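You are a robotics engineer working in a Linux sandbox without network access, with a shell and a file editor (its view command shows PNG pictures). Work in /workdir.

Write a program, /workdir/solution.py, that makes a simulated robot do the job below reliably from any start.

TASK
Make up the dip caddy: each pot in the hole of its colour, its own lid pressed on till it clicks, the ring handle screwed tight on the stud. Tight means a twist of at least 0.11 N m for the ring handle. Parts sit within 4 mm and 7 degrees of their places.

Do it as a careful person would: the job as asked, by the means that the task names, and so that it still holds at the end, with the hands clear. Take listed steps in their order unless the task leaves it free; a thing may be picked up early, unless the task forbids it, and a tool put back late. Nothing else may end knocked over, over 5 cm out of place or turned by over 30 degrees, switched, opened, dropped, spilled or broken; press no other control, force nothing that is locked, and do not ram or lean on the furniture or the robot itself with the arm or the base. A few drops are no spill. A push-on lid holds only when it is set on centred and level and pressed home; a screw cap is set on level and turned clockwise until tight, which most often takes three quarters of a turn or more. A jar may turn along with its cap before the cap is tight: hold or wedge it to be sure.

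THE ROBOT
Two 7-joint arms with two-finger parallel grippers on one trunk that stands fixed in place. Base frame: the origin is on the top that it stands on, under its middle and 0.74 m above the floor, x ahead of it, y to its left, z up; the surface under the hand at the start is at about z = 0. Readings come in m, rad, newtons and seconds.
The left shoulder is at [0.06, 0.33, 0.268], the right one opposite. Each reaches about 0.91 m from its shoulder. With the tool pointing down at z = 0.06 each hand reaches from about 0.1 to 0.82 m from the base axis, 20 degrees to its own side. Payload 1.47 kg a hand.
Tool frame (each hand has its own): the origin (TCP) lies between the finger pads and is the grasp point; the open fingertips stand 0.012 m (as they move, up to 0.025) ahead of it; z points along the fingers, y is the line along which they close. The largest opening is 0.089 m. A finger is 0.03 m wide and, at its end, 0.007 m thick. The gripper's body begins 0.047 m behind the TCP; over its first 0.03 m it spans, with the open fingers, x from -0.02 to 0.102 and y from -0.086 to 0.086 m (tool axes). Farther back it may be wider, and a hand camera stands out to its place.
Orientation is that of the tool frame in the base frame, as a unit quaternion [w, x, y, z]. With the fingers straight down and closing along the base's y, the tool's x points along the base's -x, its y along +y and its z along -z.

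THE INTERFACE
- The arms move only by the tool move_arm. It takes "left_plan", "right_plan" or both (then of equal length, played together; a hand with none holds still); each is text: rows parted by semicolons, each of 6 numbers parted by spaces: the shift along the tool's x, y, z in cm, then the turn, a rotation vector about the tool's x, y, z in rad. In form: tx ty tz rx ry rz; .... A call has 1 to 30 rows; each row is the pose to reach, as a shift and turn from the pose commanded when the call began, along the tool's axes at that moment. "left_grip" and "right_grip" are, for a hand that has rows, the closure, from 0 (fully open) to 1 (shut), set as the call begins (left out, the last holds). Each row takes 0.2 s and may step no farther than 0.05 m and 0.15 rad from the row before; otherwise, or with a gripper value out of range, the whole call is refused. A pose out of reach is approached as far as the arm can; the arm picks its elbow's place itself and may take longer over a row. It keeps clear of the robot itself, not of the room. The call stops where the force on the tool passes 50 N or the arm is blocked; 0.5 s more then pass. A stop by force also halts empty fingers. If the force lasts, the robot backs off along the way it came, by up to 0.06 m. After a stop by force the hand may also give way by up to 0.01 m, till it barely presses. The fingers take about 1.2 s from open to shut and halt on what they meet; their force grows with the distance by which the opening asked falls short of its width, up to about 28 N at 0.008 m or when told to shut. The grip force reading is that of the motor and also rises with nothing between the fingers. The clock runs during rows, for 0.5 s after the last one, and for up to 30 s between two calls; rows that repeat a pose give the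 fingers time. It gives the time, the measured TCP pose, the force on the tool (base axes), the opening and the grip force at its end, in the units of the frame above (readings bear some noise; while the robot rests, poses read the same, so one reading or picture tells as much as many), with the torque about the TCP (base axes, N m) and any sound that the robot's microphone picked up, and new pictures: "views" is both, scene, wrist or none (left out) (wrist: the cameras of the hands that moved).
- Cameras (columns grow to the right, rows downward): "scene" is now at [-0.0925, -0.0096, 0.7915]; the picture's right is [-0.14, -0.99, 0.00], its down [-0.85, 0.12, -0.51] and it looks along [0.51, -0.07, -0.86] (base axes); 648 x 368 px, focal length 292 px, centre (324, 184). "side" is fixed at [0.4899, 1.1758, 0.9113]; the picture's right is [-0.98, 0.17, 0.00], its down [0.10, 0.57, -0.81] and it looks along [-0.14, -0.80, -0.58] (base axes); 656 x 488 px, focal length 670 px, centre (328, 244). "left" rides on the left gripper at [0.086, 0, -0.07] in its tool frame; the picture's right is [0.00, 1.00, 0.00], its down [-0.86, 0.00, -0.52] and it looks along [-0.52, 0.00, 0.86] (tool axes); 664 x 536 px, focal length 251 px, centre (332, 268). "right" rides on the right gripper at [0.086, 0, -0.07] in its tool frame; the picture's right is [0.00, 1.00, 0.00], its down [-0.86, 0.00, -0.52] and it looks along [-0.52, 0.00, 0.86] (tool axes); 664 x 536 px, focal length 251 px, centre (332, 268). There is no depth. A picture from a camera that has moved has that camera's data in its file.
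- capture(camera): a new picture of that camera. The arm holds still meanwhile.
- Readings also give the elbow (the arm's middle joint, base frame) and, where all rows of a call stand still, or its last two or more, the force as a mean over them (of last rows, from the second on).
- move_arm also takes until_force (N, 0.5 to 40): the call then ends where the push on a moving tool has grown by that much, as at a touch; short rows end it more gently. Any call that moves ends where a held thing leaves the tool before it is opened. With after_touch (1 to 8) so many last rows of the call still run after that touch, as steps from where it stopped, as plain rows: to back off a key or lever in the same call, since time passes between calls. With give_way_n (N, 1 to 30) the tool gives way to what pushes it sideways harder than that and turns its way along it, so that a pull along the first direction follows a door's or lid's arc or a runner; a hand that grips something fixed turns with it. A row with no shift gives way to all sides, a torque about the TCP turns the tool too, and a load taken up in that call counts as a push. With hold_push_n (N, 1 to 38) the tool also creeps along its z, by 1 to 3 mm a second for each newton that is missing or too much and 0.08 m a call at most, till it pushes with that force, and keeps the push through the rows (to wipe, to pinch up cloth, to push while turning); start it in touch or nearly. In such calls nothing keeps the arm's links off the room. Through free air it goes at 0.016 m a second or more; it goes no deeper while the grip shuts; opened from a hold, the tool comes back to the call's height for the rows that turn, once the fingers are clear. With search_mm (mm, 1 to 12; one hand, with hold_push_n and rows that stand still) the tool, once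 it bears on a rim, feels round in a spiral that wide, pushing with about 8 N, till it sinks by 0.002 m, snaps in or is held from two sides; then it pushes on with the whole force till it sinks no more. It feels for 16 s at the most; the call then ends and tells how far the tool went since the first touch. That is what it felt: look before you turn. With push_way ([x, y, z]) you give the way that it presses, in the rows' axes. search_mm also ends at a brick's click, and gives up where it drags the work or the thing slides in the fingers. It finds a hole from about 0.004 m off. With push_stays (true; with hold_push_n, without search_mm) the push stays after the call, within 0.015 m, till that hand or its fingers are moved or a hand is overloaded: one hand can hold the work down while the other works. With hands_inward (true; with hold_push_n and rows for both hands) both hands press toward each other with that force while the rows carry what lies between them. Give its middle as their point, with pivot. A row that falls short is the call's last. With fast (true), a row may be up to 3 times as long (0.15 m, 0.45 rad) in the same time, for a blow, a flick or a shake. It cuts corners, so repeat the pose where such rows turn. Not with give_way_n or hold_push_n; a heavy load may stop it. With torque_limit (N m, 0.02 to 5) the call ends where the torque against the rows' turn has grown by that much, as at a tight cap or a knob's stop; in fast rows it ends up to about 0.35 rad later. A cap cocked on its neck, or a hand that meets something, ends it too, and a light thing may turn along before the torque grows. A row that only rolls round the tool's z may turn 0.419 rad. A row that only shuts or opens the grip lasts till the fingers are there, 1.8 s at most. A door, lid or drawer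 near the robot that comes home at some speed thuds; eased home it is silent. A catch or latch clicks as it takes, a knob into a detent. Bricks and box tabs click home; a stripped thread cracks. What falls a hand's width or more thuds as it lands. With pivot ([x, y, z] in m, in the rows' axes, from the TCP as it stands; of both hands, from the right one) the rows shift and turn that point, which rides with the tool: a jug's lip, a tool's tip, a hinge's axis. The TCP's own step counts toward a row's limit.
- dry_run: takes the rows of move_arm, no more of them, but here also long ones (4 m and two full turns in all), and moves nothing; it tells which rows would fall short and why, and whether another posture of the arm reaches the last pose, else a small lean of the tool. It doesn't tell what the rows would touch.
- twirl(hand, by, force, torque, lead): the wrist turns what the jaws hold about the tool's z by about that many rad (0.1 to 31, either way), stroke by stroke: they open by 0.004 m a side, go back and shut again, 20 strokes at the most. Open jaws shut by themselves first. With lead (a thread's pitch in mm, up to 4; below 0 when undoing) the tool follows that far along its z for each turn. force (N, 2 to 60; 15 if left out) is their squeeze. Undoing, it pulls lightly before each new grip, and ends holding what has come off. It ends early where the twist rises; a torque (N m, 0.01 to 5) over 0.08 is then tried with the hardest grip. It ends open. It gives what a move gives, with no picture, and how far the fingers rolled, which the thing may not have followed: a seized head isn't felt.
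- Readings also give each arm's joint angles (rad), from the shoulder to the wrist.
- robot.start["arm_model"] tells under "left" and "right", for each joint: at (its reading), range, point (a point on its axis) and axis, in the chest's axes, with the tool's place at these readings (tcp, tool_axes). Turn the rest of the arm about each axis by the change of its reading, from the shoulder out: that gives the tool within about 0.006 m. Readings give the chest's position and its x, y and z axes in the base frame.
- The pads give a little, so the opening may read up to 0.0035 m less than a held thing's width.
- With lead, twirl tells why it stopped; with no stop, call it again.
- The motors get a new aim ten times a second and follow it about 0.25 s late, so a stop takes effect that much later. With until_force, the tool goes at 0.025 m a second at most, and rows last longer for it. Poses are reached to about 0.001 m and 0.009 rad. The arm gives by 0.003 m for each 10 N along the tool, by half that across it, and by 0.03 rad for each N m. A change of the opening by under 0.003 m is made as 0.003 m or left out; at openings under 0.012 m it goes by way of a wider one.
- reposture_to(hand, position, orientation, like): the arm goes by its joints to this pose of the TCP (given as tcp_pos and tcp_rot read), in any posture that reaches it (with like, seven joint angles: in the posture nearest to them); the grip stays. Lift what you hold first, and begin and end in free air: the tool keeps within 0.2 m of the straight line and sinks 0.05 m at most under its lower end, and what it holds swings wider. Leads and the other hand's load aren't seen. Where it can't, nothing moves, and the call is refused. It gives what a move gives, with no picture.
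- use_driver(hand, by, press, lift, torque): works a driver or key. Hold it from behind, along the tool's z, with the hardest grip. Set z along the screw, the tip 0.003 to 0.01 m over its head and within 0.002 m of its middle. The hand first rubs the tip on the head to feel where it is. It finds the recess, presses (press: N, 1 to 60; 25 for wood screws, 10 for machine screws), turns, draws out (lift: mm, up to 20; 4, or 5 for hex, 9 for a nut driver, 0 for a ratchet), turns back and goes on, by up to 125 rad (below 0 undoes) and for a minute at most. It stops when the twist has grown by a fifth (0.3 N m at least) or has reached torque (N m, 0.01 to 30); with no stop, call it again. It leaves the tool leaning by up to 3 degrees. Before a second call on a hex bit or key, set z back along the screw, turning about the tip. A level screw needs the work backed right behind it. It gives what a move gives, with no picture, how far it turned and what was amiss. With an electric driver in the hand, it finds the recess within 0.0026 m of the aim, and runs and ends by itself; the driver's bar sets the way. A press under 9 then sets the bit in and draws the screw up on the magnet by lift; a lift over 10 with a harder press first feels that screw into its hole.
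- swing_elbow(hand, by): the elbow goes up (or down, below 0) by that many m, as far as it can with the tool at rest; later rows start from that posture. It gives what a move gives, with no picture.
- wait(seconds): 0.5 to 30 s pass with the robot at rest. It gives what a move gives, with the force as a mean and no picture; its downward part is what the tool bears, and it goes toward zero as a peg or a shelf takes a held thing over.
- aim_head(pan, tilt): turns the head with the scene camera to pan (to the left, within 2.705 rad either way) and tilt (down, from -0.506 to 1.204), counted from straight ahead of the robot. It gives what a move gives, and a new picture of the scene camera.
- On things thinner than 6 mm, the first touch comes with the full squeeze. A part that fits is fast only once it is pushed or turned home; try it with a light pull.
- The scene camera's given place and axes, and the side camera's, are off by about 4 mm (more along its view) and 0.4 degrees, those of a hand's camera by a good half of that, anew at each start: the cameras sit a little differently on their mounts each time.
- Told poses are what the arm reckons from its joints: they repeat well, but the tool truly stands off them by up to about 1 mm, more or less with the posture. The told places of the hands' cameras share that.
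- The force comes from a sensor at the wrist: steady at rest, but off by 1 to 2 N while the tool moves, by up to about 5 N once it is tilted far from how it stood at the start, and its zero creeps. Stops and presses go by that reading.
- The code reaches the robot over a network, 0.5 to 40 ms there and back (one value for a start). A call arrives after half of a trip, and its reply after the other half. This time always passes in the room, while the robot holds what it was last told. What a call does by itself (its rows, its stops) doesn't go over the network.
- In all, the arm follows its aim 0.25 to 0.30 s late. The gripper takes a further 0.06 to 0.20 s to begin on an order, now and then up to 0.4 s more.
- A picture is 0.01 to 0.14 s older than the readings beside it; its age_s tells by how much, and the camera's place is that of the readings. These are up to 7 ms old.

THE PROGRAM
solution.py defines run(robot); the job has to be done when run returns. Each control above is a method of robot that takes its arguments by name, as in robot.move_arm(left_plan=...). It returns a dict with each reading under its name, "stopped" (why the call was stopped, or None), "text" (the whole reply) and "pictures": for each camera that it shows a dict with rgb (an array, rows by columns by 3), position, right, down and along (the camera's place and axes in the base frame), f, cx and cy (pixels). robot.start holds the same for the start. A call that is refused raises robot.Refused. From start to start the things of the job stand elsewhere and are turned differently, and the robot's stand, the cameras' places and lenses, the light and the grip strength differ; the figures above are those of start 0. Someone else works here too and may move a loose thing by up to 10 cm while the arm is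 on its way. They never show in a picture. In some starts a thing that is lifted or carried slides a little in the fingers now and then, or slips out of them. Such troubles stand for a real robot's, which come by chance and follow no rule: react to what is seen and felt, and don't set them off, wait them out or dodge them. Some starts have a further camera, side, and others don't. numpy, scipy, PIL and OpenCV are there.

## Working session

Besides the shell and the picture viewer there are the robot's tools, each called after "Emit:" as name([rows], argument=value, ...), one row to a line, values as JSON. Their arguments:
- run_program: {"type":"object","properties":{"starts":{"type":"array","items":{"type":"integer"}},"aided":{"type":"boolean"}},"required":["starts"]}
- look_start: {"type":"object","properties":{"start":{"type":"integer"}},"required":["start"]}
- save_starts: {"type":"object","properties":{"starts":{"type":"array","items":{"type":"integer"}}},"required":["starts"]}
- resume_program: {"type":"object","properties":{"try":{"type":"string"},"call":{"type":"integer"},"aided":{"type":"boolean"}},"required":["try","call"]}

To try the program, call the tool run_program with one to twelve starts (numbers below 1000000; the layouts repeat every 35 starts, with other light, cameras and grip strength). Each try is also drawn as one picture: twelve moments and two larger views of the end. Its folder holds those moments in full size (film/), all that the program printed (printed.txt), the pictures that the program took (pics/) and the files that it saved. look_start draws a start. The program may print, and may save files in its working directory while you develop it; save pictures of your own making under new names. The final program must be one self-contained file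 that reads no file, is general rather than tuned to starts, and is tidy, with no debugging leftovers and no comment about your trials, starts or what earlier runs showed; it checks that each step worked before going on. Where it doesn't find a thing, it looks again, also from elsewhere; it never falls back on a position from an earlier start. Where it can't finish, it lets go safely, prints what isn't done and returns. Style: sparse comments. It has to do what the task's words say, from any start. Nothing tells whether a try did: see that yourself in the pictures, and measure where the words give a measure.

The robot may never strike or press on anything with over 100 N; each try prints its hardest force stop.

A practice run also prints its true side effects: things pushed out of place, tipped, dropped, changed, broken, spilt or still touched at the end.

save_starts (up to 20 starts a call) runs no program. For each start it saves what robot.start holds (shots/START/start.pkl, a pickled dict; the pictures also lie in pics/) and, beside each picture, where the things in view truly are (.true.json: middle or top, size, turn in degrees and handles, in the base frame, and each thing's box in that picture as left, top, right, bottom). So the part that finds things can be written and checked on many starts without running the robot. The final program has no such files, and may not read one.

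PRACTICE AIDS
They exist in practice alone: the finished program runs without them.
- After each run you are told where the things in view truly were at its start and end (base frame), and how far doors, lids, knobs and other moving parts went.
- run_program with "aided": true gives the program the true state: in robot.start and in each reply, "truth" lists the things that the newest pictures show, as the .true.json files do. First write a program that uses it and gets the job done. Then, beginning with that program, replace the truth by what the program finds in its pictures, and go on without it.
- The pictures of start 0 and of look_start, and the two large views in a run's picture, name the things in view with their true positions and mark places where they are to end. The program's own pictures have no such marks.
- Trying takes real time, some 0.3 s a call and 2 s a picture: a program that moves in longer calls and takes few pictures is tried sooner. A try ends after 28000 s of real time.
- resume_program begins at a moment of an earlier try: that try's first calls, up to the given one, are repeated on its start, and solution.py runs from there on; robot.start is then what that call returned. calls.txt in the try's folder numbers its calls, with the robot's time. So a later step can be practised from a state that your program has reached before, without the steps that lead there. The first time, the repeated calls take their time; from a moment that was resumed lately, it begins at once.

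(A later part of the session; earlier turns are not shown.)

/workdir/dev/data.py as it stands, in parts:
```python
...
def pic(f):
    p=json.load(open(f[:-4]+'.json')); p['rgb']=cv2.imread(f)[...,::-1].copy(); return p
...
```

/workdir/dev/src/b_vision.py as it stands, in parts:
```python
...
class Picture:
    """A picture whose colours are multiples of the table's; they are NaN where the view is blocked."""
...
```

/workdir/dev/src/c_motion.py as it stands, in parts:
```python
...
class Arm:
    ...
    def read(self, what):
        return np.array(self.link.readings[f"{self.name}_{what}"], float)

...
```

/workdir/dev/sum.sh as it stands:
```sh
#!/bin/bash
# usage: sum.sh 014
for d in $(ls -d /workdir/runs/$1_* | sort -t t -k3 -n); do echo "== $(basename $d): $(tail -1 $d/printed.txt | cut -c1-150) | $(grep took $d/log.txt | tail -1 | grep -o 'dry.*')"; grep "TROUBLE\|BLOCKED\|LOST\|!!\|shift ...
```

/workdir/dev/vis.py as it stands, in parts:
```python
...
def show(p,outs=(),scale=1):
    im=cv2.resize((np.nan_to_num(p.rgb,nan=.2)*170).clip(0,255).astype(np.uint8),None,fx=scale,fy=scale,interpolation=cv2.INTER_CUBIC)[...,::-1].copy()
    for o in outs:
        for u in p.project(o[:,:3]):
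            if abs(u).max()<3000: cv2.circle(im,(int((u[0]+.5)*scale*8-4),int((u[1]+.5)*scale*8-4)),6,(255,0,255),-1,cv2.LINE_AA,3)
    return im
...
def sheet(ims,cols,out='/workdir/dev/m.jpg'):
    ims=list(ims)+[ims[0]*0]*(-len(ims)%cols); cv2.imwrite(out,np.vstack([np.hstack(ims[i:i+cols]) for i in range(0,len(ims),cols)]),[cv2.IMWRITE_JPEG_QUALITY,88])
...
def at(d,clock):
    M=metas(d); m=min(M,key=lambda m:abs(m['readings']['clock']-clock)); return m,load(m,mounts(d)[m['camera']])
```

Emit:
run_program(starts=[114,44,149,110,116,117,118,119,120,121,122,123], aided=true)

```text
start 114: the program ran to its end; ended at 680 s after 508 calls; force stops 0; side effects: none; picture: runs/032_start114/film.png
truly, at the start (base frame, m): black dip caddy middle [0.334, -0.137, 0.019], turned -107.0 degrees; garlic dip pot middle [0.302, 0.179, 0.02], turned -69.0 degrees; hot dip pot middle [0.226, 0.072, 0.02], turned 26.0 degrees; herb dip pot middle [0.38, 0.066, 0.02], turned -12.0 degrees; almond dip pot middle [0.119, 0.048, 0.02], turned 9.0 degrees; gravy dip pot middle [0.146, -0.126, 0.02], turned -148.0 degrees; mustard dip pot middle [0.493, 0.191, 0.02], turned -179.0 degrees; white dip lid middle [0.502, -0.403, 0.005], turned -100.0 degrees; red dip lid middle [0.392, -0.352, 0.005], turned -21.0 degrees; green dip lid middle [0.258, -0.54, 0.005], turned 167.0 degrees; orange dip lid middle [0.381, -0.545, 0.005], turned -133.0 degrees; brown dip lid middle [0.112, -0.232, 0.005], turned -15.0 degrees; yellow dip lid middle [0.145, -0.557, 0.005], turned 88.0 degrees; ring handle middle [0.129, -0.461, 0.01], turned -83.0 degrees; leaflet middle [0.586, -0.14, 0.133], turned -88.0 degrees
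truly, at the end (base frame, m): black dip caddy middle [0.334, -0.137, 0.019], turned -107.0 degrees; herb dip pot middle [0.351, -0.227, 0.026], turned -32.0 degrees; almond dip pot middle [0.316, -0.049, 0.026], turned 29.0 degrees; mustard dip pot middle [0.267, -0.202, 0.026], turned 121.0 degrees; white dip lid middle [0.399, -0.073, 0.044], turned 60.0 degrees; red dip lid middle [0.376, -0.152, 0.044], turned -1.0 degrees; green dip lid middle [0.351, -0.227, 0.044], turned -114.0 degrees; orange dip lid middle [0.316, -0.049, 0.044], turned -53.0 degrees; brown dip lid middle [0.29, -0.123, 0.044], turned -35.0 degrees; yellow dip lid middle [0.267, -0.202, 0.044], turned -172.0 degrees; ring handle middle [0.334, -0.137, 0.088], turned -107.0 degrees
The caddy is made up.

start 44: the program ran to its end; ended at 652 s after 427 calls; force stops 0; side effects: none; picture: runs/032_start44/film.png
truly, at the start (base frame, m): black dip caddy middle [0.334, -0.137, 0.019], turned -107.0 degrees; garlic dip pot middle [0.302, 0.179, 0.02], turned -69.0 degrees; hot dip pot middle [0.226, 0.072, 0.02], turned 26.0 degrees; herb dip pot middle [0.38, 0.066, 0.02], turned -12.0 degrees; almond dip pot middle [0.119, 0.048, 0.02], turned 9.0 degrees; gravy dip pot middle [0.146, -0.126, 0.02], turned -148.0 degrees; mustard dip pot middle [0.493, 0.19, 0.02], turned -179.0 degrees; white dip lid middle [0.502, -0.403, 0.005], turned -100.0 degrees; red dip lid middle [0.392, -0.352, 0.005], turned -21.0 degrees; green dip lid middle [0.257, -0.541, 0.005], turned 167.0 degrees; orange dip lid middle [0.381, -0.545, 0.005], turned -133.0 degrees; brown dip lid middle [0.112, -0.232, 0.005], turned -15.0 degrees; yellow dip lid middle [0.145, -0.557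, 0.005], turned 88.0 degrees; ring handle middle [0.129, -0.461, 0.01], turned -83.0 degrees; leaflet middle [0.586, -0.14, 0.133], turned -88.0 degrees
truly, at the end (base frame, m): black dip caddy middle [0.334, -0.137, 0.019], turned -107.0 degrees; garlic dip pot middle [0.4, -0.076, 0.026], turned -89.0 degrees; hot dip pot middle [0.376, -0.152, 0.026], turned 25.0 degrees; herb dip pot middle [0.353, -0.227, 0.026], turned -32.0 degrees; almond dip pot middle [0.316, -0.048, 0.026], turned 29.0 degrees; gravy dip pot middle [0.29, -0.123, 0.026], turned 172.0 degrees; mustard dip pot middle [0.269, -0.201, 0.026], turned 121.0 degrees; white dip lid middle [0.4, -0.076, 0.044], turned 59.0 degrees; red dip lid middle [0.376, -0.152, 0.044], turned -1.0 degrees; green dip lid middle [0.353, -0.227, 0.044], turned -113.0 degrees; orange dip lid middle [0.316, -0.048, 0.044], turned -73.0 degrees; brown dip lid middle [0.29, -0.123, 0.044], turned -34.0 degrees; yellow dip lid middle [0.269, -0.201, 0.044], turned -172.0 degrees; ring handle middle [0.334, -0.137, 0.088], turned -107.0 degrees
The caddy is made up.

start 149: the program ran to its end; ended at 643 s after 435 calls; force stops 0; side effects: none; picture: runs/032_start149/film.png
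truly, at the start (base frame, m): black dip caddy middle [0.334, -0.137, 0.019], turned -107.0 degrees; garlic dip pot middle [0.302, 0.179, 0.02], turned -69.0 degrees; hot dip pot middle [0.226, 0.072, 0.02], turned 26.0 degrees; herb dip pot middle [0.38, 0.066, 0.02], turned -12.0 degrees; almond dip pot middle [0.119, 0.048, 0.02], turned 9.0 degrees; gravy dip pot middle [0.146, -0.126, 0.02], turned -148.0 degrees; mustard dip pot middle [0.493, 0.191, 0.02], turned -179.0 degrees; white dip lid middle [0.502, -0.403, 0.005], turned -100.0 degrees; red dip lid middle [0.392, -0.352, 0.005], turned -21.0 degrees; green dip lid middle [0.258, -0.54, 0.005], turned 167.0 degrees; orange dip lid middle [0.381, -0.545, 0.005], turned -133.0 degrees; brown dip lid middle [0.112, -0.232, 0.005], turned -15.0 degrees; yellow dip lid middle [0.145, -0.557, 0.005], turned 88.0 degrees; ring handle middle [0.129, -0.461, 0.01], turned -83.0 degrees; leaflet middle [0.586, -0.14, 0.133], turned -88.0 degrees
truly, at the end (base frame, m): black dip caddy middle [0.334, -0.137, 0.019], turned -107.0 degrees; garlic dip pot middle [0.4, -0.075, 0.026], turned -88.0 degrees; hot dip pot middle [0.377, -0.151, 0.026], turned 25.0 degrees; herb dip pot middle [0.352, -0.226, 0.026], turned -32.0 degrees; almond dip pot middle [0.317, -0.048, 0.026], turned 29.0 degrees; gravy dip pot middle [0.29, -0.125, 0.026], turned -168.0 degrees; mustard dip pot middle [0.269, -0.2, 0.026], turned 119.0 degrees; white dip lid middle [0.4, -0.075, 0.044], turned 59.0 degrees; red dip lid middle [0.377, -0.151, 0.044], turned -1.0 degrees; green dip lid middle [0.352, -0.226, 0.044], turned -113.0 degrees; orange dip lid middle [0.317, -0.048, 0.044], turned -53.0 degrees; brown dip lid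 middle [0.29, -0.125, 0.044], turned -35.0 degrees; yellow dip lid middle [0.269, -0.2, 0.044], turned -152.0 degrees; ring handle middle [0.334, -0.137, 0.088], turned -108.0 degrees
The caddy is made up.

start 110: the program ran to its end; ended at 683 s after 522 calls; force stops 0; side effects: none; picture: runs/032_start110/film.png
truly, at the start (base frame, m): black dip caddy middle [0.236, 0.059, 0.019], turned -178.0 degrees; garlic dip pot middle [0.137, 0.219, 0.02], turned 42.0 degrees; hot dip pot middle [0.268, 0.229, 0.02], turned 66.0 degrees; herb dip pot middle [0.392, 0.381, 0.02], turned 52.0 degrees; almond dip pot middle [0.543, 0.296, 0.02], turned 146.0 degrees; gravy dip pot middle [0.408, 0.274, 0.02], turned -120.0 degrees; mustard dip pot middle [0.37, 0.198, 0.02], turned -95.0 degrees; white dip lid middle [0.416, -0.101, 0.005], turned 176.0 degrees; red dip lid middle [0.299, -0.232, 0.005], turned -117.0 degrees; green dip lid middle [0.221, -0.124, 0.005], turned 6.0 degrees; orange dip lid middle [0.556, -0.357, 0.005], turned -140.0 degrees; brown dip lid middle [0.325, -0.125, 0.005], turned -27.0 degrees; yellow dip lid middle [0.188, -0.271, 0.005], turned 152.0 degrees; ring handle middle [0.448, -0.268, 0.01], turned -128.0 degrees; leaflet middle [0.569, 0.004, 0.133], turned -90.0 degrees
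truly, at the end (base frame, m): black dip caddy middle [0.236, 0.059, 0.019], turned -178.0 degrees; herb dip pot middle [0.158, 0.011, 0.026], turned -27.0 degrees; mustard dip pot middle [0.156, 0.099, 0.026], turned -114.0 degrees; white dip lid middle [0.317, 0.018, 0.044], turned -83.0 degrees; red dip lid middle [0.237, 0.013, 0.044], turned -77.0 degrees; green dip lid middle [0.158, 0.011, 0.044], turned 44.0 degrees; orange dip lid middle [0.313, 0.105, 0.044], turned -80.0 degrees; brown dip lid middle [0.234, 0.104, 0.044], turned -29.0 degrees; yellow dip lid middle [0.156, 0.099, 0.044], turned 132.0 degrees; ring handle middle [0.236, 0.059, 0.088], turned -179.0 degrees
The caddy is made up.

start 116: the program ran to its end; ended at 601 s after 445 calls; force stops 0; side effects: none; picture: runs/032_start116/film.png
truly, at the start (base frame, m): black dip caddy middle [0.29, -0.05, 0.019], turned -90.0 degrees; garlic dip pot middle [0.226, 0.131, 0.02], turned 177.0 degrees; hot dip pot middle [0.108, 0.183, 0.02], turned 23.0 degrees; herb dip pot middle [0.234, 0.25, 0.02], turned -82.0 degrees; almond dip pot middle [0.357, 0.148, 0.02], turned 9.0 degrees; gravy dip pot middle [0.2, 0.339, 0.02], turned -75.0 degrees; mustard dip pot middle [0.439, -0.102, 0.02], turned -146.0 degrees; white dip lid middle [0.324, -0.269, 0.005], turned 89.0 degrees; red dip lid middle [0.489, -0.394, 0.005], turned -71.0 degrees; green dip lid middle [0.125, 0.085, 0.005], turned -179.0 degrees; orange dip lid middle [0.191, -0.395, 0.005], turned -151.0 degrees; brown dip lid middle [0.445, -0.285, 0.005], turned 8.0 degrees; yellow dip lid middle [0.128, -0.191, 0.005], turned 169.0 degrees; ring handle middle [0.372, -0.498, 0.01], turned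 -87.0 degrees; leaflet middle [0.599, -0.066, 0.133], turned -91.0 degrees
truly, at the end (base frame, m): black dip caddy middle [0.29, -0.05, 0.019], turned -91.0 degrees; garlic dip pot middle [0.334, 0.028, 0.026], turned 176.0 degrees; hot dip pot middle [0.335, -0.051, 0.026], turned 63.0 degrees; herb dip pot middle [0.331, -0.131, 0.026], turned -101.0 degrees; almond dip pot middle [0.246, 0.028, 0.026], turned -12.0 degrees; gravy dip pot middle [0.244, -0.048, 0.026], turned -134.0 degrees; mustard dip pot middle [0.244, -0.131, 0.026], turned -167.0 degrees; white dip lid middle [0.334, 0.028, 0.044], turned 129.0 degrees; red dip lid middle [0.335, -0.051, 0.044], turned -11.0 degrees; green dip lid middle [0.331, -0.131, 0.044], turned 158.0 degrees; orange dip lid middle [0.246, 0.028, 0.044], turned -52.0 degrees; brown dip lid middle [0.244, -0.048, 0.044], turned 89.0 degrees; yellow dip lid middle [0.244, -0.131, 0.044], turned 148.0 degrees; ring handle middle [0.29, -0.05, 0.088], turned -91.0 degrees
The caddy is made up.

start 117: the program ran to its end; ended at 657 s after 424 calls; force stops 0; side effects: none; picture: runs/032_start117/film.png
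truly, at the start (base frame, m): black dip caddy middle [0.29, -0.05, 0.019], turned -90.0 degrees; garlic dip pot middle [0.152, 0.098, 0.02], turned -72.0 degrees; hot dip pot middle [0.374, 0.212, 0.02], turned -37.0 degrees; herb dip pot middle [0.395, 0.312, 0.02], turned 92.0 degrees; almond dip pot middle [0.428, 0.011, 0.02], turned -102.0 degrees; gravy dip pot middle [0.142, 0.184, 0.02], turned 97.0 degrees; mustard dip pot middle [0.346, 0.13, 0.02], turned -99.0 degrees; white dip lid middle [0.277, -0.244, 0.005], turned -44.0 degrees; red dip lid middle [0.374, -0.386, 0.005], turned -125.0 degrees; green dip lid middle [0.176, -0.37, 0.005], turned -32.0 degrees; orange dip lid middle [0.09, -0.059, 0.005], turned -3.0 degrees; brown dip lid middle [0.171, -0.493, 0.005], turned -127.0 degrees; yellow dip lid middle [0.426, -0.287, 0.005], turned -78.0 degrees; ring handle middle [0.549, -0.504, 0.01], turned 170.0 degrees; leaflet middle [0.579, -0.05, 0.133], turned -90.0 degrees
truly, at the end (base frame, m): black dip caddy middle [0.29, -0.05, 0.019], turned -90.0 degrees; garlic dip pot middle [0.334, 0.028, 0.026], turned -52.0 degrees; hot dip pot middle [0.336, -0.051, 0.026], turned -78.0 degrees; herb dip pot middle [0.335, -0.131, 0.026], turned 32.0 degrees; almond dip pot middle [0.245, 0.029, 0.026], turned -22.0 degrees; gravy dip pot middle [0.245, -0.05, 0.026], turned 97.0 degrees; mustard dip pot middle [0.246, -0.131, 0.026], turned -120.0 degrees; white dip lid middle [0.334, 0.028, 0.044], turned -13.0 degrees; red dip lid middle [0.336, -0.051, 0.044], turned -65.0 degrees; green dip lid middle [0.335, -0.131, 0.044], turned 28.0 degrees; orange dip lid middle [0.245, 0.029, 0.044], turned -3.0 degrees; brown dip lid middle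 [0.245, -0.05, 0.044], turned -27.0 degrees; yellow dip lid middle [0.246, -0.131, 0.044], turned -18.0 degrees; ring handle middle [0.29, -0.05, 0.088], turned -90.0 degrees
The caddy is made up.

start 118: the program ran to its end; ended at 610 s after 399 calls; force stops 0; side effects: none; picture: runs/032_start118/film.png
truly, at the start (base frame, m): black dip caddy middle [0.318, 0.005, 0.019], turned -8.0 degrees; garlic dip pot middle [0.269, 0.317, 0.02], turned -68.0 degrees; hot dip pot middle [0.026, 0.227, 0.02], turned -40.0 degrees; herb dip pot middle [0.437, 0.292, 0.02], turned 166.0 degrees; almond dip pot middle [0.115, -0.107, 0.02], turned -26.0 degrees; gravy dip pot middle [0.157, 0.164, 0.02], turned -91.0 degrees; mustard dip pot middle [0.331, 0.208, 0.02], turned -166.0 degrees; white dip lid middle [0.418, -0.268, 0.005], turned 150.0 degrees; red dip lid middle [0.357, -0.387, 0.005], turned -49.0 degrees; green dip lid middle [0.187, -0.298, 0.005], turned 87.0 degrees; orange dip lid middle [0.086, -0.202, 0.005], turned -15.0 degrees; brown dip lid middle [0.232, -0.179, 0.005], turned -171.0 degrees; yellow dip lid middle [0.273, -0.331, 0.005], turned -93.0 degrees; ring handle middle [0.436, -0.522, 0.01], turned -113.0 degrees; leaflet middle [0.593, -0.043, 0.133], turned -88.0 degrees
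truly, at the end (base frame, m): black dip caddy middle [0.318, 0.005, 0.019], turned -8.0 degrees; garlic dip pot middle [0.246, 0.058, 0.026], turned -129.0 degrees; hot dip pot middle [0.325, 0.049, 0.026], turned 19.0 degrees; herb dip pot middle [0.404, 0.036, 0.026], turned 127.0 degrees; almond dip pot middle [0.232, -0.03, 0.026], turned -6.0 degrees; gravy dip pot middle [0.312, -0.041, 0.026], turned -92.0 degrees; mustard dip pot middle [0.39, -0.05, 0.026], turned 174.0 degrees; white dip lid middle [0.246, 0.058, 0.044], turned -171.0 degrees; red dip lid middle [0.325, 0.049, 0.044], turned 11.0 degrees; green dip lid middle [0.404, 0.036, 0.044], turned 67.0 degrees; orange dip lid middle [0.232, -0.03, 0.044], turned -34.0 degrees; brown dip lid middle [0.312, -0.041, 0.044], turned -171.0 degrees; yellow dip lid middle [0.39, -0.05, 0.044], turned -53.0 degrees; ring handle middle [0.318, 0.005, 0.088], turned 172.0 degrees
The caddy is made up.

start 119: the program ran to its end; ended at 649 s after 431 calls; force stops 0; side effects: none; picture: runs/032_start119/film.png
truly, at the start (base frame, m): black dip caddy middle [0.286, 0.047, 0.019], turned -91.0 degrees; garlic dip pot middle [0.31, 0.295, 0.02], turned 12.0 degrees; hot dip pot middle [0.334, 0.221, 0.02], turned 14.0 degrees; herb dip pot middle [0.21, 0.249, 0.02], turned -133.0 degrees; almond dip pot middle [0.417, 0.41, 0.02], turned -133.0 degrees; gravy dip pot middle [0.236, 0.415, 0.02], turned 158.0 degrees; mustard dip pot middle [0.428, 0.243, 0.02], turned 137.0 degrees; white dip lid middle [0.406, -0.211, 0.005], turned -94.0 degrees; red dip lid middle [0.267, -0.354, 0.005], turned 42.0 degrees; green dip lid middle [0.43, 0.146, 0.005], turned -104.0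 degrees; orange dip lid middle [0.465, -0.311, 0.005], turned -103.0 degrees; brown dip lid middle [0.401, -0.134, 0.005], turned 80.0 degrees; yellow dip lid middle [0.316, -0.173, 0.005], turned 79.0 degrees; ring handle middle [0.184, -0.215, 0.01], turned 44.0 degrees; leaflet middle [0.581, 0.035, 0.133], turned -89.0 degrees
truly, at the end (base frame, m): black dip caddy middle [0.287, 0.047, 0.019], turned -91.0 degrees; garlic dip pot middle [0.331, 0.127, 0.026], turned -9.0 degrees; hot dip pot middle [0.332, 0.045, 0.026], turned 34.0 degrees; herb dip pot middle [0.329, -0.032, 0.026], turned -153.0 degrees; almond dip pot middle [0.245, 0.128, 0.026], turned 168.0 degrees; gravy dip pot middle [0.242, 0.047, 0.026], turned 77.0 degrees; mustard dip pot middle [0.241, -0.033, 0.026], turned 54.0 degrees; white dip lid middle [0.331, 0.127, 0.044], turned -54.0 degrees; red dip lid middle [0.332, 0.045, 0.044], turned 82.0 degrees; green dip lid middle [0.329, -0.032, 0.044], turned 156.0 degrees; orange dip lid middle [0.245, 0.128, 0.044], turned -43.0 degrees; brown dip lid middle [0.242, 0.047, 0.044], turned 60.0 degrees; yellow dip lid middle [0.241, -0.033, 0.044], turned 99.0 degrees; ring handle middle [0.287, 0.047, 0.088], turned 89.0 degrees
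The caddy is made up.

start 120: the program ran to its end; ended at 662 s after 419 calls; force stops 0; side effects: none; picture: runs/032_start120/film.png
truly, at the start (base frame, m): black dip caddy middle [0.251, -0.099, 0.019], turned -4.0 degrees; garlic dip pot middle [0.184, 0.293, 0.02], turned 2.0 degrees; hot dip pot middle [0.336, 0.076, 0.02], turned -107.0 degrees; herb dip pot middle [0.293, 0.155, 0.02], turned -103.0 degrees; almond dip pot middle [0.201, 0.087, 0.02], turned -125.0 degrees; gravy dip pot middle [0.532, 0.212, 0.02], turned -165.0 degrees; mustard dip pot middle [0.453, 0.057, 0.02], turned -83.0 degrees; white dip lid middle [0.277, -0.526, 0.005], turned -177.0 degrees; red dip lid middle [0.4, -0.538, 0.005], turned -71.0 degrees; green dip lid middle [0.144, -0.247, 0.005], turned -9.0 degrees; orange dip lid middle [0.396, -0.377, 0.005], turned -20.0 degrees; brown dip lid middle [0.374, -0.282, 0.005], turned -64.0 degrees; yellow dip lid middle [0.271, -0.35, 0.005], turned 108.0 degrees; ring handle middle [0.57, -0.429, 0.01], turned -165.0 degrees; leaflet middle [0.598, -0.08, 0.133], turned -90.0 degrees
truly, at the end (base frame, m): black dip caddy middle [0.252, -0.099, 0.019], turned -4.0 degrees; garlic dip pot middle [0.175, -0.05, 0.026], turned -38.0 degrees; hot dip pot middle [0.255, -0.054, 0.026], turned -126.0 degrees; herb dip pot middle [0.335, -0.062, 0.026], turned -124.0 degrees; almond dip pot middle [0.168, -0.138, 0.026], turned -145.0 degrees; gravy dip pot middle [0.249, -0.144, 0.026], turned 75.0 degrees; mustard dip pot middle [0.328, -0.15, 0.026], turned -83.0 degrees; white dip lid middle [0.175, -0.05, 0.044], turned -57.0 degrees; red dip lid middle [0.255, -0.054, 0.044], turned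 9.0 degrees; green dip lid middle [0.335, -0.062, 0.044], turned -69.0 degrees; orange dip lid middle [0.168, -0.138, 0.044], turned 40.0 degrees; brown dip lid middle [0.249, -0.144, 0.044], turned -25.0 degrees; yellow dip lid middle [0.328, -0.15, 0.044], turned 148.0 degrees; ring handle middle [0.252, -0.099, 0.088], turned 176.0 degrees
The caddy is made up.

start 121: the program ran to its end; ended at 837 s after 537 calls; force stops 0; side effects: none; picture: runs/032_start121/film.png
truly, at the start (base frame, m): black dip caddy middle [0.238, -0.084, 0.019], turned -19.0 degrees; garlic dip pot middle [0.063, 0.094, 0.02], turned 78.0 degrees; hot dip pot middle [0.364, 0.337, 0.02], turned -72.0 degrees; herb dip pot middle [0.188, 0.262, 0.02], turned -133.0 degrees; almond dip pot middle [0.309, 0.148, 0.02], turned -41.0 degrees; gravy dip pot middle [0.452, 0.284, 0.02], turned -135.0 degrees; mustard dip pot middle [0.008, 0.222, 0.02], turned -67.0 degrees; white dip lid middle [0.223, -0.4, 0.005], turned 3.0 degrees; red dip lid middle [0.337, -0.361, 0.005], turned 87.0 degrees; green dip lid middle [0.233, -0.285, 0.005], turned -138.0 degrees; orange dip lid middle [0.538, -0.468, 0.005], turned -129.0 degrees; brown dip lid middle [-0.015, -0.236, 0.005], turned -109.0 degrees; yellow dip lid middle [0.373, -0.476, 0.005], turned 141.0 degrees; ring handle middle [0.491, -0.326, 0.01], turned 62.0 degrees; leaflet middle [0.543, -0.037, 0.133], turned -92.0 degrees
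truly, at the end (base frame, m): black dip caddy middle [0.237, -0.084, 0.019], turned -19.0 degrees; gravy dip pot middle [0.222, -0.127, 0.026], turned 166.0 degrees; mustard dip pot middle [0.297, -0.153, 0.026], turned 94.0 degrees; white dip lid middle [0.176, -0.017, 0.044], turned 104.0 degrees; red dip lid middle [0.252, -0.042, 0.044], turned 127.0 degrees; green dip lid middle [0.327, -0.068, 0.044], turned -138.0 degrees; orange dip lid middle [0.147, -0.1, 0.044], turned -29.0 degrees; brown dip lid middle [0.222, -0.127, 0.044], turned 131.0 degrees; yellow dip lid middle [0.297, -0.153, 0.044], turned -159.0 degrees; ring handle middle [0.237, -0.084, 0.088], turned 161.0 degrees
The caddy is made up.

start 122: the program ran to its end; ended at 641 s after 420 calls; force stops 0; side effects: none; picture: runs/032_start122/film.png
truly, at the start (base frame, m): black dip caddy middle [0.328, 0.272, 0.019], turned -84.0 degrees; garlic dip pot middle [0.484, 0.671, 0.02], turned -172.0 degrees; hot dip pot middle [0.113, 0.455, 0.02], turned 119.0 degrees; herb dip pot middle [0.389, 0.547, 0.02], turned -85.0 degrees; almond dip pot middle [0.246, 0.594, 0.02], turned -166.0 degrees; gravy dip pot middle [0.221, 0.507, 0.02], turned -77.0 degrees; mustard dip pot middle [0.34, 0.47, 0.02], turned -99.0 degrees; white dip lid middle [0.35, 0.019, 0.005], turned -7.0 degrees; red dip lid middle [0.245, 0.045, 0.005], turned -110.0 degrees; green dip lid middle [0.337, -0.101, 0.005], turned 157.0 degrees; orange dip lid middle [0.537, -0.114, 0.005], turned 104.0 degrees; brown dip lid middle [0.155, 0.054, 0.005], turned 144.0 degrees; yellow dip lid middle [0.095, -0.046, 0.005], turned -84.0 degrees; ring handle middle [0.483, -0.023, 0.01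], turned -89.0 degrees; leaflet middle [0.597, 0.318, 0.133], turned -92.0 degrees
truly, at the end (base frame, m): black dip caddy middle [0.328, 0.272, 0.019], turned -84.0 degrees; garlic dip pot middle [0.365, 0.355, 0.026], turned 148.0 degrees; almond dip pot middle [0.275, 0.348, 0.026], turned 133.0 degrees; white dip lid middle [0.365, 0.355, 0.044], turned 53.0 degrees; red dip lid middle [0.374, 0.277, 0.044], turned -91.0 degrees; green dip lid middle [0.381, 0.197, 0.044], turned 177.0 degrees; orange dip lid middle [0.275, 0.348, 0.044], turned 145.0 degrees; brown dip lid middle [0.283, 0.267, 0.044], turned -176.0 degrees; yellow dip lid middle [0.292, 0.189, 0.044], turned -83.0 degrees; ring handle middle [0.328, 0.272, 0.088], turned -85.0 degrees
The caddy is made up.

start 123: the program ran to its end; ended at 725 s after 493 calls; force stops 0; side effects: none; picture: runs/032_start123/film.png
truly, at the start (base frame, m): black dip caddy middle [0.284, 0.145, 0.019], turned -92.0 degrees; garlic dip pot middle [0.174, 0.391, 0.02], turned -26.0 degrees; hot dip pot middle [0.097, 0.09, 0.02], turned -96.0 degrees; herb dip pot middle [0.484, 0.394, 0.02], turned 25.0 degrees; almond dip pot middle [0.244, 0.503, 0.02], turned 41.0 degrees; gravy dip pot middle [0.27, 0.367, 0.02], turned -52.0 degrees; mustard dip pot middle [0.357, 0.457, 0.02], turned -115.0 degrees; white dip lid middle [0.454, -0.298, 0.005], turned 125.0 degrees; red dip lid middle [0.278, -0.08, 0.005], turned 87.0 degrees; green dip lid middle [0.148, -0.061, 0.005], turned 99.0 degrees; orange dip lid middle [0.414, -0.17, 0.005], turned 9.0 degrees; brown dip lid middle [0.429, -0.011, 0.005], turned -165.0 degrees; yellow dip lid middle [0.205, -0.23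, 0.005], turned 87.0 degrees; ring handle middle [0.362, -0.284, 0.01], turned -4.0 degrees; leaflet middle [0.594, 0.122, 0.133], turned -87.0 degrees
truly, at the end (base frame, m): black dip caddy middle [0.285, 0.145, 0.019], turned -92.0 degrees; garlic dip pot middle [0.332, 0.224, 0.026], turned -85.0 degrees; hot dip pot middle [0.329, 0.141, 0.026], turned -56.0 degrees; herb dip pot middle [0.327, 0.063, 0.026], turned -4.0 degrees; almond dip pot middle [0.243, 0.225, 0.026], turned -40.0 degrees; gravy dip pot middle [0.24, 0.146, 0.026], turned -112.0 degrees; mustard dip pot middle [0.238, 0.066, 0.026], turned 164.0 degrees; white dip lid middle [0.332, 0.224, 0.044], turned -175.0 degrees; red dip lid middle [0.329, 0.141, 0.044], turned 87.0 degrees; green dip lid middle [0.327, 0.063, 0.044], turned 99.0 degrees; orange dip lid middle [0.243, 0.225, 0.044], turned 49.0 degrees; brown dip lid middle [0.24, 0.146, 0.044], turned 175.0 degrees; yellow dip lid middle [0.238, 0.066, 0.044], turned 127.0 degrees; ring handle middle [0.285, 0.145, 0.088], turned 88.0 degrees
The caddy is made up.
```

```bash
cd /workdir; cp -r dev/src dev/src_bak4; dev/sum.sh 032 150 10; cat dev/errs.py | head -30; python3 dev/errs.py 032; grep -h "mounts" runs/032_start{114,44,149}/log.txt | grep -o "'scene.*"
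```

```text
== 032_start44: The caddy is made up. | dry 79 real 597
   !! 434.3 move_arm None stopped in row 1 (right hand): the held thing left the tool; the commanded pose is now the measured one
== 032_start110: The caddy is made up. | dry 163 real 652
TROUBLE 325 s: the fingers did not shut on the green lid
TROUBLE 328 s: the green lid is not where it was
TROUBLE 445 s: the right hand did not get down: it fell short
== 032_start114: The caddy is made up. | dry 158 real 661
== 032_start116: The caddy is made up. | dry 111 real 580
== 032_start117: The caddy is made up. | dry 75 real 625
TROUBLE 246 s: the white lid is not where it was
TROUBLE 249 s: the white lid is not where it was
== 032_start118: The caddy is made up. | dry 66 real 579
== 032_start119: The caddy is made up. | dry 88 real 615
TROUBLE 254 s: the right hand did not get down: it fell short
== 032_start120: The caddy is made up. | dry 72 real 607
== 032_start121: The caddy is made up. | dry 136 real 825
TROUBLE 587 s: the ring handle is not below the hand
== 032_start122: The caddy is made up. | dry 76 real 612
TROUBLE 151 s: the red pot does not sit in its hole
   !! 355.8 move_arm None stopped in row 1 (left hand): the held thing left the tool; the commanded pose is now the measured one
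== 032_start123: The caddy is made up. | dry 94 real 702
   !! 159.0 move_arm None stopped in row 3 (left hand): the held thing left the tool; the commanded pose is now the measured one
   LOST the green pot [0.484 0.394 0.104] 0.0444
TROUBLE 159 s: the green pot slipped out of the fingers
TROUBLE 275 s: the fingers did not shut on the orange pot
TROUBLE 278 s: the orange pot is not where it was
== 032_start149: The caddy is made up. | dry 85 real 620
TROUBLE 224 s: the yellow pot is not where it was
TROUBLE 226 s: the yellow pot is not where it was
import sys,glob,re,collections,numpy as np
np.set_printoptions(suppress=True,linewidth=160)
E=collections.defaultdict(list)
for d in sorted(sum((glob.glob(f'/workdir/runs/{n}_*') for n in sys.argv[1:]),[])):
    for l in open(d+'/log.txt'):
        m=re.search(r'err \[([^\]]*)\]',l); w=l.split()
        if m:
            e=np.array(m.group(1).split(),float); k=(w[0],w[3] if w[0] in('load','find') else w[2] if w[0]=='the' else '')
            E[k].append(e)
            if np.linalg.norm(e[:2])>(6 if w[0]=='the' else 3): print(d[-12:],l.strip()[:150])
        m=re.match(r'\s+\d+ (pot down|lid down|handle down|press touch|pressed) (\S+) F \[([^\]]*)\]',l)
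        if m: E[m.group(1),''].append(np.r_[float(m.group(2))*1e3,np.array(m.group(3).split(),float)])
for k,v in E.items(): v=np.array(v); print(k,len(v),'med',np.median(v,0).round(1),'sd',v.std(0).round(1),'min',v.min(0).round(1),'max',v.max(0).round(1))
032_start114 find the ring handle True [0.3622 0.0228 0.0158] moved [ 1.9 -0.8 -0. ] err [ 3.2 -0.6  0. ] tilt 97
032_start114 load the ring handle moved [0.1 0.  1.1] err [-2.3  2.1 -1.1] tilt 2
032_start117 find the white lid True [ 0.2284 -0.2658  0.    ] moved [-48.2 -22.2  -0. ] err [5.4 2.2 0. ] tilt 0
032_start117 load the ring handle moved [-1.1  0.5  3.1] err [-4.4  1.9 -1.2] tilt 1
032_start118 load the ring handle moved [-0.1  0.4  0.6] err [-3.2 -0.4 -1.6] tilt 1
032_start119 load the ring handle moved [0.1 0.6 1.8] err [ 3.3 -2.  -2. ] tilt 1
032_start120 load the ring handle moved [-1.1  0.4  1.9] err [-4.4  2.4 -1.5] tilt 0
032_start121 load the ring handle moved [-0.5  0.2  2.7] err [-2.7  2.6 -2.2] tilt 0
032_start122 load the ring handle moved [-0.1 -1.   1.5] err [-2.7  2.3 -1.7] tilt 0
032_start123 the white pot [ 0.1752  0.3849 -0.    ] err [ 1.2 -6.1 -0. ] tilt 0
032_start123 load the ring handle moved [0.  0.6 0.9] err [-2.5 -1.7 -2. ] tilt 1
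032_start149 load the ring handle moved [-0.8  0.7  2.4] err [-4.6  2.4 -2.3] tilt 1
/032_start44 load the ring handle moved [-0.2 -0.4  1. ] err [-3.   1.4 -1.4] tilt 1
('the', 'pot') 101 med [0.1 0.1 0. ] sd [0.8 1.  0. ] min [-2.  -6.1 -0. ] max [ 2.8  3.5 -0. ]
('the', 'lid') 101 med [ 0.1 -0.3  0. ] sd [0.8 0.7 0. ] min [-2.8 -2.  -0. ] max [ 2.6  1.3 -0. ]
('the', 'handle') 17 med [0.3 0.  0. ] sd [0.9 1.  0. ] min [-1.3 -1.8  0. ] max [2.2 1.5 0. ]
('find', 'pot') 148 med [ 0.2 -0.2  0. ] sd [0.5 0.5 0. ] min [-1.3 -1.4  0. ] max [2.  1.2 0. ]
('load', 'pot') 72 med [ 0.  -0.2 -0.2] sd [0.5 0.5 0.4] min [-1.2 -1.3 -1.1] max [2.  1.5 0.8]
('caddy', '') 301 med [0. 0.] sd [0.5 0.4] min [-1.6 -1.2] max [1.  0.6]
('pot down', '') 72 med [-0.3 -0.1  0.1  0.4] sd [0.4 0.3 0.3 0.3] min [-1.1 -1.  -0.6 -0.3] max [2.2 0.8 0.8 1.6]
('find', 'lid') 150 med [0. 0. 0.] sd [0.7 0.5 0. ] min [-1.1 -1.2  0. ] max [5.4 2.2 0. ]
('load', 'lid') 74 med [0.1 0.1 0.4] sd [0.5 0.5 0.5] min [-1.  -1.2 -0.6] max [1.4 0.9 1.5]
('lid down', '') 75 med [-0.1  0.  -0.1  0.6] sd [1.1 0.3 0.4 0.3] min [-0.8 -0.7 -0.9  0. ] max [5.3 0.8 1.5 1.5]
('press touch', '') 72 med [-0.  -0.2 -0.1  0.9] sd [0.2 0.3 0.3 0.3] min [-0.5 -1.  -0.7  0.2] max [0.9 0.6 0.6 1.5]
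('pressed', '') 72 med [-1.9 -3.3 -3.  20.4] sd [0.3 1.4 2.5 4.6] min [-3.4 -6.5 -6.8 10.5] max [-0.8 -0.5  6.5 30. ]
('find', 'handle') 30 med [0.4 0.2 0. ] sd [0.9 0.7 0. ] min [-1.2 -1.5 -0. ] max [ 3.2  2.  -0. ]
('load', 'handle') 42 med [-0.3  0.2 -0.2] sd [1.6 1.1 0.9] min [-4.6 -2.  -2.3] max [3.3 2.6 1.1]
('handle down', '') 19 med [-0.2 -0.3 -0.1 -0.2] sd [4.6 0.7 1.2 0.9] min [-3.9 -2.1 -1.8 -2.7] max [11.9  0.6  3.8  1.2]
'scene': [0.3, -0.1, -3.5, 4.9, 0.1, 1.5]}
'scene': [0.1, 1.1, -3.3, -2.2, -0.5, -0.2]}
'scene': [-0.1, 0.9, -3.0, -1.3, -1.6, 3.2]}
```

```bash
cd /workdir && f() { grep -v "^      " runs/032_start$1/log.txt | grep -B$3 -A$4 "$2" | cut -c1-160; echo; }; f 110 "did not get down" 7 5; f 119 "did not get down" 7 4; f 121 "not below" 5 4; f 122 "does not sit" 6 3; grep -B3 "handle down" runs/032*/log.txt | grep "handle down\|load" | awk -F'032_start' '{print $2}' | cut -c1-130 | grep -v "^--" | awk '{k=$1; sub(/\/.*/,"",k); a[k]=a[k] "\n" $0; if ($0 ~ /handle down/) n[k]++} END {for (k in n) if (n[k]>1) print a[k]}'
```

```text
   caddy [0.5 0.  0.1] err [-0.   0.1]
   423 lid down -0.0002 F [0.4 0.7 0.1] M [-0.11  0.04  0.  ]
   caddy [ 0.4  0.1 -0. ] err [-0.1  0.2]
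   find the brown lid True [0.2358 0.1036 0.041 ] moved [-0.4  0.  -0. ] err [ 0.8  0.6 -0. ] tilt 0
   431 press touch 0.0006 F [-0.1  0.6  0.6] M [-0.14  0.03  0.  ]
   435 pressed -0.0014 F [-2.7 -2.2 21.5] M [-0.23  0.13  0.  ]
   find the yellow lid True [ 0.189  -0.2706 -0.    ] moved [-1.6  1.6 -0. ] err [ 1.   0.4 -0. ] tilt 0
TROUBLE 445 s: the right hand did not get down: it fell short
   find the yellow lid True [ 0.1882 -0.272  -0.    ] moved [-0.9 -1.5  0. ] err [ 0.2 -1.  -0. ] tilt 0
471 took the yellow lid left r 0.62 twist -42 pitch 12 w 0.0556 dry 153 real 581
   load the yellow lid moved [ 0.  -0.5 -0.7] err [-0.3 -0.6  0.9] tilt 1
   caddy [ 0.2 -0.1  0.1] err [-0.3 -0. ]
   479 lid down 0.0003 F [0.1 0.4 0.5] M [-0.02  0.    0.01]

   225 pot down -0.0008 F [ 0.  -0.4  0.3] M [ 0.04 -0.03 -0.01]
   caddy [-0.   0.1  0.2] err [1.  0.4]
   find the yellow pot True [ 0.2423 -0.0319  0.006 ] moved [ 0.   0.4 -0. ] err [ 0.3  0.1 -0. ] tilt 0
   find the white lid True [ 0.4062 -0.2109 -0.    ] moved [-0.3  1.1 -0. ] err [ 0.2  0.1 -0. ] tilt 0
250 took the white lid right r 0.37 twist 41 pitch 0 w 0.0552 dry 39 real 331
   load the white lid moved [ 0.1  0.5 -0.4] err [ 0.1 -0.   1. ] tilt 0
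   caddy [-0.  -0.3  1.4] err [ 1.  -0.1]
TROUBLE 254 s: the right hand did not get down: it fell short
   load the white lid moved [ 0.1  0.1 -0. ] err [ 0.1 -0.1  0.4] tilt 0
   find the white lid True [ 0.2413 -0.1334  0.    ] moved [ 0.2 -0.4  0. ] err [ 0.3 -0.4  0. ] tilt 0
295 took the white lid left r 0.50 twist -6 pitch 0 w 0.0552 dry 60 real 372
   load the white lid moved [-0.3 -0.2 -0.1] err [ 0.4 -0.2 -0.4] tilt 0

   caddy [ 0.   0.3 -0.1] err [-1.3  0.4]
   find the yellow lid True [ 0.2969 -0.1522  0.041 ] moved [-0.   0.2  0. ] err [-0.1 -0.2  0. ] tilt 0
   577 press touch -0.0003 F [-0.8 -0.1  1.2] M [ 0.01 -0.09  0.01]
   581 pressed -0.0021 F [-4.3 -2.9 24.2] M [-0.15  0.04  0.01]
   find the ring handle False   
TROUBLE 587 s: the ring handle is not below the hand
STOCK 627 pics 9 caddy [ 0.2367 -0.0836  1.2335] leaflet [ 0.546 -0.038 -0.049] missing []
   find the ring handle True [ 0.4346 -0.2969  0.0158] moved [-0.8  0.  -0. ] err [-1.2 -0.2  0. ] tilt 97
651 took the ring handle right r 0.42 twist 151 pitch 24 w 0.0081 dry 125 real 765
   load the ring handle moved [-0.3 -0.4 -0.2] err [-0.3  0.5 -0.1] tilt 97

142 took the red pot left r 0.14 twist -7 pitch -24 w 0.0468 dry 23 real 210
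   load the red pot moved [-0.  -0.2  0.2] err [-0.6  0.5  0.1] tilt 0
   caddy [-0.2  0.1 -0.9] err [ 0.4 -0. ]
   149 pot down -0.0003 F [0.4 0.4 0.2] M [-0.06  0.04  0.03]
   caddy [-0.2  0.1 -0.9] err [ 0.4 -0. ]
   find the red pot False   
TROUBLE 151 s: the red pot does not sit in its hole
STOCK 194 pics 9 caddy [0.3284 0.272  0.1004] leaflet [ 0.608  0.314 -0.087] missing []
   find the green pot True [ 0.3892  0.5477 -0.    ] moved [-0.2  0.1 -0. ] err [ 0.2  0.7 -0. ] tilt 0
215 took the green pot left r 0.39 twist -3 pitch 0 w 0.0476 dry 37 real 284


110/log.txt-   load the ring handle moved [-0.2  0.   0.1] err [-0.7 -0.5 -0.2] tilt 1
110/log.txt-   load the ring handle moved [0. 0. 0.] err [-0.4 -0.  -0.6] tilt 0
110/log.txt:   560 handle down 0.0109 F [ 0.  -0.4 -0.4] M [0.07 0.   0.  ]
110/log.txt:   562 handle down 0.0077 F [-0.2 -0.1  0.4] M [ 0.01 -0.01  0.01]
110/log.txt:   565 handle down 0.0053 F [-0.3  0.  -0.6] M [ 0.   -0.04  0.  ]
110/log.txt:   567 handle down 0.0077 F [ 0.  -0.5  0.6] M [0.01 0.05 0.  ]
110/log.txt:   571 handle down -0.0011 F [ 0.   3.8 -1.1] M [-0.01 -0.05  0.02]

116/log.txt-   load the ring handle moved [ 0.1  0.9 -0.1] err [ 0.7 -0.2  0.3] tilt 0
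116/log.txt-   load the ring handle moved [0. 0. 0.] err [ 0.3 -1.1 -0.1] tilt 1
116/log.txt:   483 handle down 0.0119 F [-0.2 -0.5 -0.8] M [ 0.07 -0.04  0.  ]
116/log.txt:   485 handle down 0.0069 F [-0.4 -0.5 -0.8] M [ 0.07 -0.07  0.  ]
116/log.txt:   487 handle down 0.0080 F [-0.3 -0.8 -0.1] M [ 0.06 -0.03 -0.01]
116/log.txt:   491 handle down -0.0003 F [ 0.1 -1.8 -2.2] M [ 0.12 -0.03 -0.03]
```

```bash
cd /workdir && awk '$1>=552 && $1<=572' runs/032_start110/moves.txt | sed 's/ q \[[^]]*\]//; s/ elbow \[[^]]*\]//' | cut -c1-170; echo; awk '$1>=476 && $1<=492' runs/032_start116/moves.txt | sed 's/ q \[[^]]*\]//; s/ elbow \[[^]]*\]//'| cut -c1-170; echo; awk '$1>=438 && $1<=448' runs/032_start110/moves.txt | cut -c1-250; echo;  awk '$1>=249 && $1<=256' runs/032_start119/moves.txt | cut -c1-250
```

```text
556.0 left rows 19 tcp [0.2574, 0.0597, 0.1685] F [0.0, 0.1, -0.4] w 0.0056 
558.7 left rows 11 tcp [0.2358, 0.059, 0.1676] F [0.1, 0.0, -0.2] w 0.0056 
560.0 left rows 12 tcp [0.2362, 0.0583, 0.1663] F [0.0, -0.4, -0.4] w 0.0056 stopped in row 3 (left hand): the force on the tool changed by as much as was asked; the comm
560.8 left rows 1 tcp [0.2361, 0.0586, 0.1704] F [0.0, 0.0, -0.4] w 0.0056 
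562.2 left rows 12 tcp [0.2383, 0.0587, 0.1631] F [-0.2, -0.1, 0.4] w 0.0056 stopped in row 5 (left hand): the force on the tool changed by as much as was asked; the comm
563.0 left rows 1 tcp [0.238, 0.0595, 0.1669] F [-0.2, 0.2, -0.6] w 0.0056 
565.0 left rows 13 tcp [0.2332, 0.0584, 0.1607] F [-0.3, 0.0, -0.6] w 0.0056 stopped in row 7 (left hand): the force on the tool changed by as much as was asked; the comm
565.8 left rows 1 tcp [0.2323, 0.0584, 0.1647] F [0.0, -0.2, -0.5] w 0.0056 
567.3 left rows 12 tcp [0.2373, 0.061, 0.1631] F [0.0, -0.5, 0.6] w 0.0056 stopped in row 5 (left hand): the force on the tool changed by as much as was asked; the comman
568.0 left rows 1 tcp [0.2371, 0.0609, 0.1668] F [-0.1, -0.2, -0.2] w 0.0056 
570.8 left rows 13 tcp [0.2345, 0.0584, 0.1543] F [0.0, 3.8, -1.1] w 0.0056 stopped in row 11 (left hand): the force on the tool changed by as much as was asked; the comm

478.7 right rows 20 tcp [0.2904, -0.0267, 0.1672] F [-0.1, -0.1, -0.6] w 0.0055 
481.7 right rows 12 tcp [0.2902, -0.0496, 0.1679] F [-0.1, 0.3, -0.9] w 0.0055 
482.8 right rows 12 tcp [0.2903, -0.0493, 0.167] F [-0.2, -0.5, -0.8] w 0.0055 stopped in row 3 (right hand): the force on the tool changed by as much as was asked; the c
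483.6 right rows 1 tcp [0.2903, -0.0494, 0.1718] F [0.1, -0.3, -0.7] w 0.0055 
485.3 right rows 13 tcp [0.2899, -0.0461, 0.162] F [-0.4, -0.5, -0.8] w 0.0055 stopped in row 6 (right hand): the force on the tool changed by as much as was asked; the c
486.0 right rows 1 tcp [0.2896, -0.046, 0.1658] F [-0.2, -0.4, -1.0] w 0.0055 
487.4 right rows 12 tcp [0.2898, -0.0528, 0.1631] F [-0.3, -0.8, -0.1] w 0.0055 stopped in row 5 (right hand): the force on the tool changed by as much as was asked; the 
488.1 right rows 1 tcp [0.2897, -0.0526, 0.1671] F [0.1, 0.1, -0.9] w 0.0055 
490.6 right rows 13 tcp [0.2883, -0.0482, 0.1548] F [0.1, -1.8, -2.2] w 0.0055 stopped in row 10 (right hand): the force on the tool changed by as much as was asked; the 

438.9 right rows 1 tcp [0.236, 0.1034, 0.111] q [2.478, 0.756, -1.438, 2.149, 0.881, 1.077, -0.216] elbow [-0.0699, -0.162, 0.4769] F [0.5, 0.7, -0.6] w 0.07 
441.6 right rows 11 tcp [0.1879, -0.2735, 0.0866] q [2.82, 1.33, -2.154, 3.075, 0.827, 1.515, -0.771] elbow [-0.1899, -0.2011, 0.3661] F [0.4, 0.5, 0.3] w 0.07 
444.8 right rows 19 tcp [0.1862, -0.2723, 0.0623] q [2.595, 1.911, -1.768, 3.046, 1.211, 2.044, -1.049] elbow [-0.1519, -0.141, 0.18] F [0.0, 0.6, -0.1] w 0.07 
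445.6 right rows 1 tcp [0.1868, -0.2721, 0.0995] q [2.541, 1.787, -2.005, 2.998, 0.977, 1.953, -1.049] elbow [-0.1531, -0.1261, 0.2268] F [0.3, 0.9, -0.2] w 0.07 

249.8 right rows 3 tcp [0.406, -0.2109, 0.0839] q [1.822, -0.86, -1.477, 2.513, -1.035, 1.066, 0.038] elbow [0.1649, -0.5291, 0.463] F [0.3, -0.1, -0.2] w 0.0552 
253.4 right rows 14 tcp [0.336, 0.1266, 0.1135] q [3.065, -1.141, -1.628, 1.854, -1.175, 1.403, 0.688] elbow [0.3309, -0.298, 0.387] F [0.0, 0.2, 0.0] w 0.0552 
254.4 right rows 19 tcp [0.3361, 0.1263, 0.1137] q [3.063, -1.14, -1.628, 1.855, -1.175, 1.401, 0.688] elbow [0.331, -0.299, 0.3879] F [0.1, 0.1, -0.2] w 0.0552 
```

```bash
cd /workdir && cat > /tmp/v1.py <<'E'
exec(open('/workdir/dev/vis.py').read())
ims=[]
for d,t in (('110',556),('116',479),('121',586),('122',151)):
    m,p=at('/workdir/runs/032_start'+d,t); print(m['file'],m['readings']['clock'],m['tag'],m['part'])
    ims.append(show(Picture(m['camera'],pic(m['file']),np.zeros(6))))
sheet(ims,2)
E
python3 /tmp/v1.py
```

```text
/workdir/runs/032_start110/pics/483_left.png 551.4 aim the ring handle
/workdir/runs/032_start116/pics/403_right.png 474.1 aim the ring handle
/workdir/runs/032_start121/pics/429_right.png 587.2 grab the ring handle
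/workdir/runs/032_start122/pics/107_left.png 151.4 aim the red pot
```

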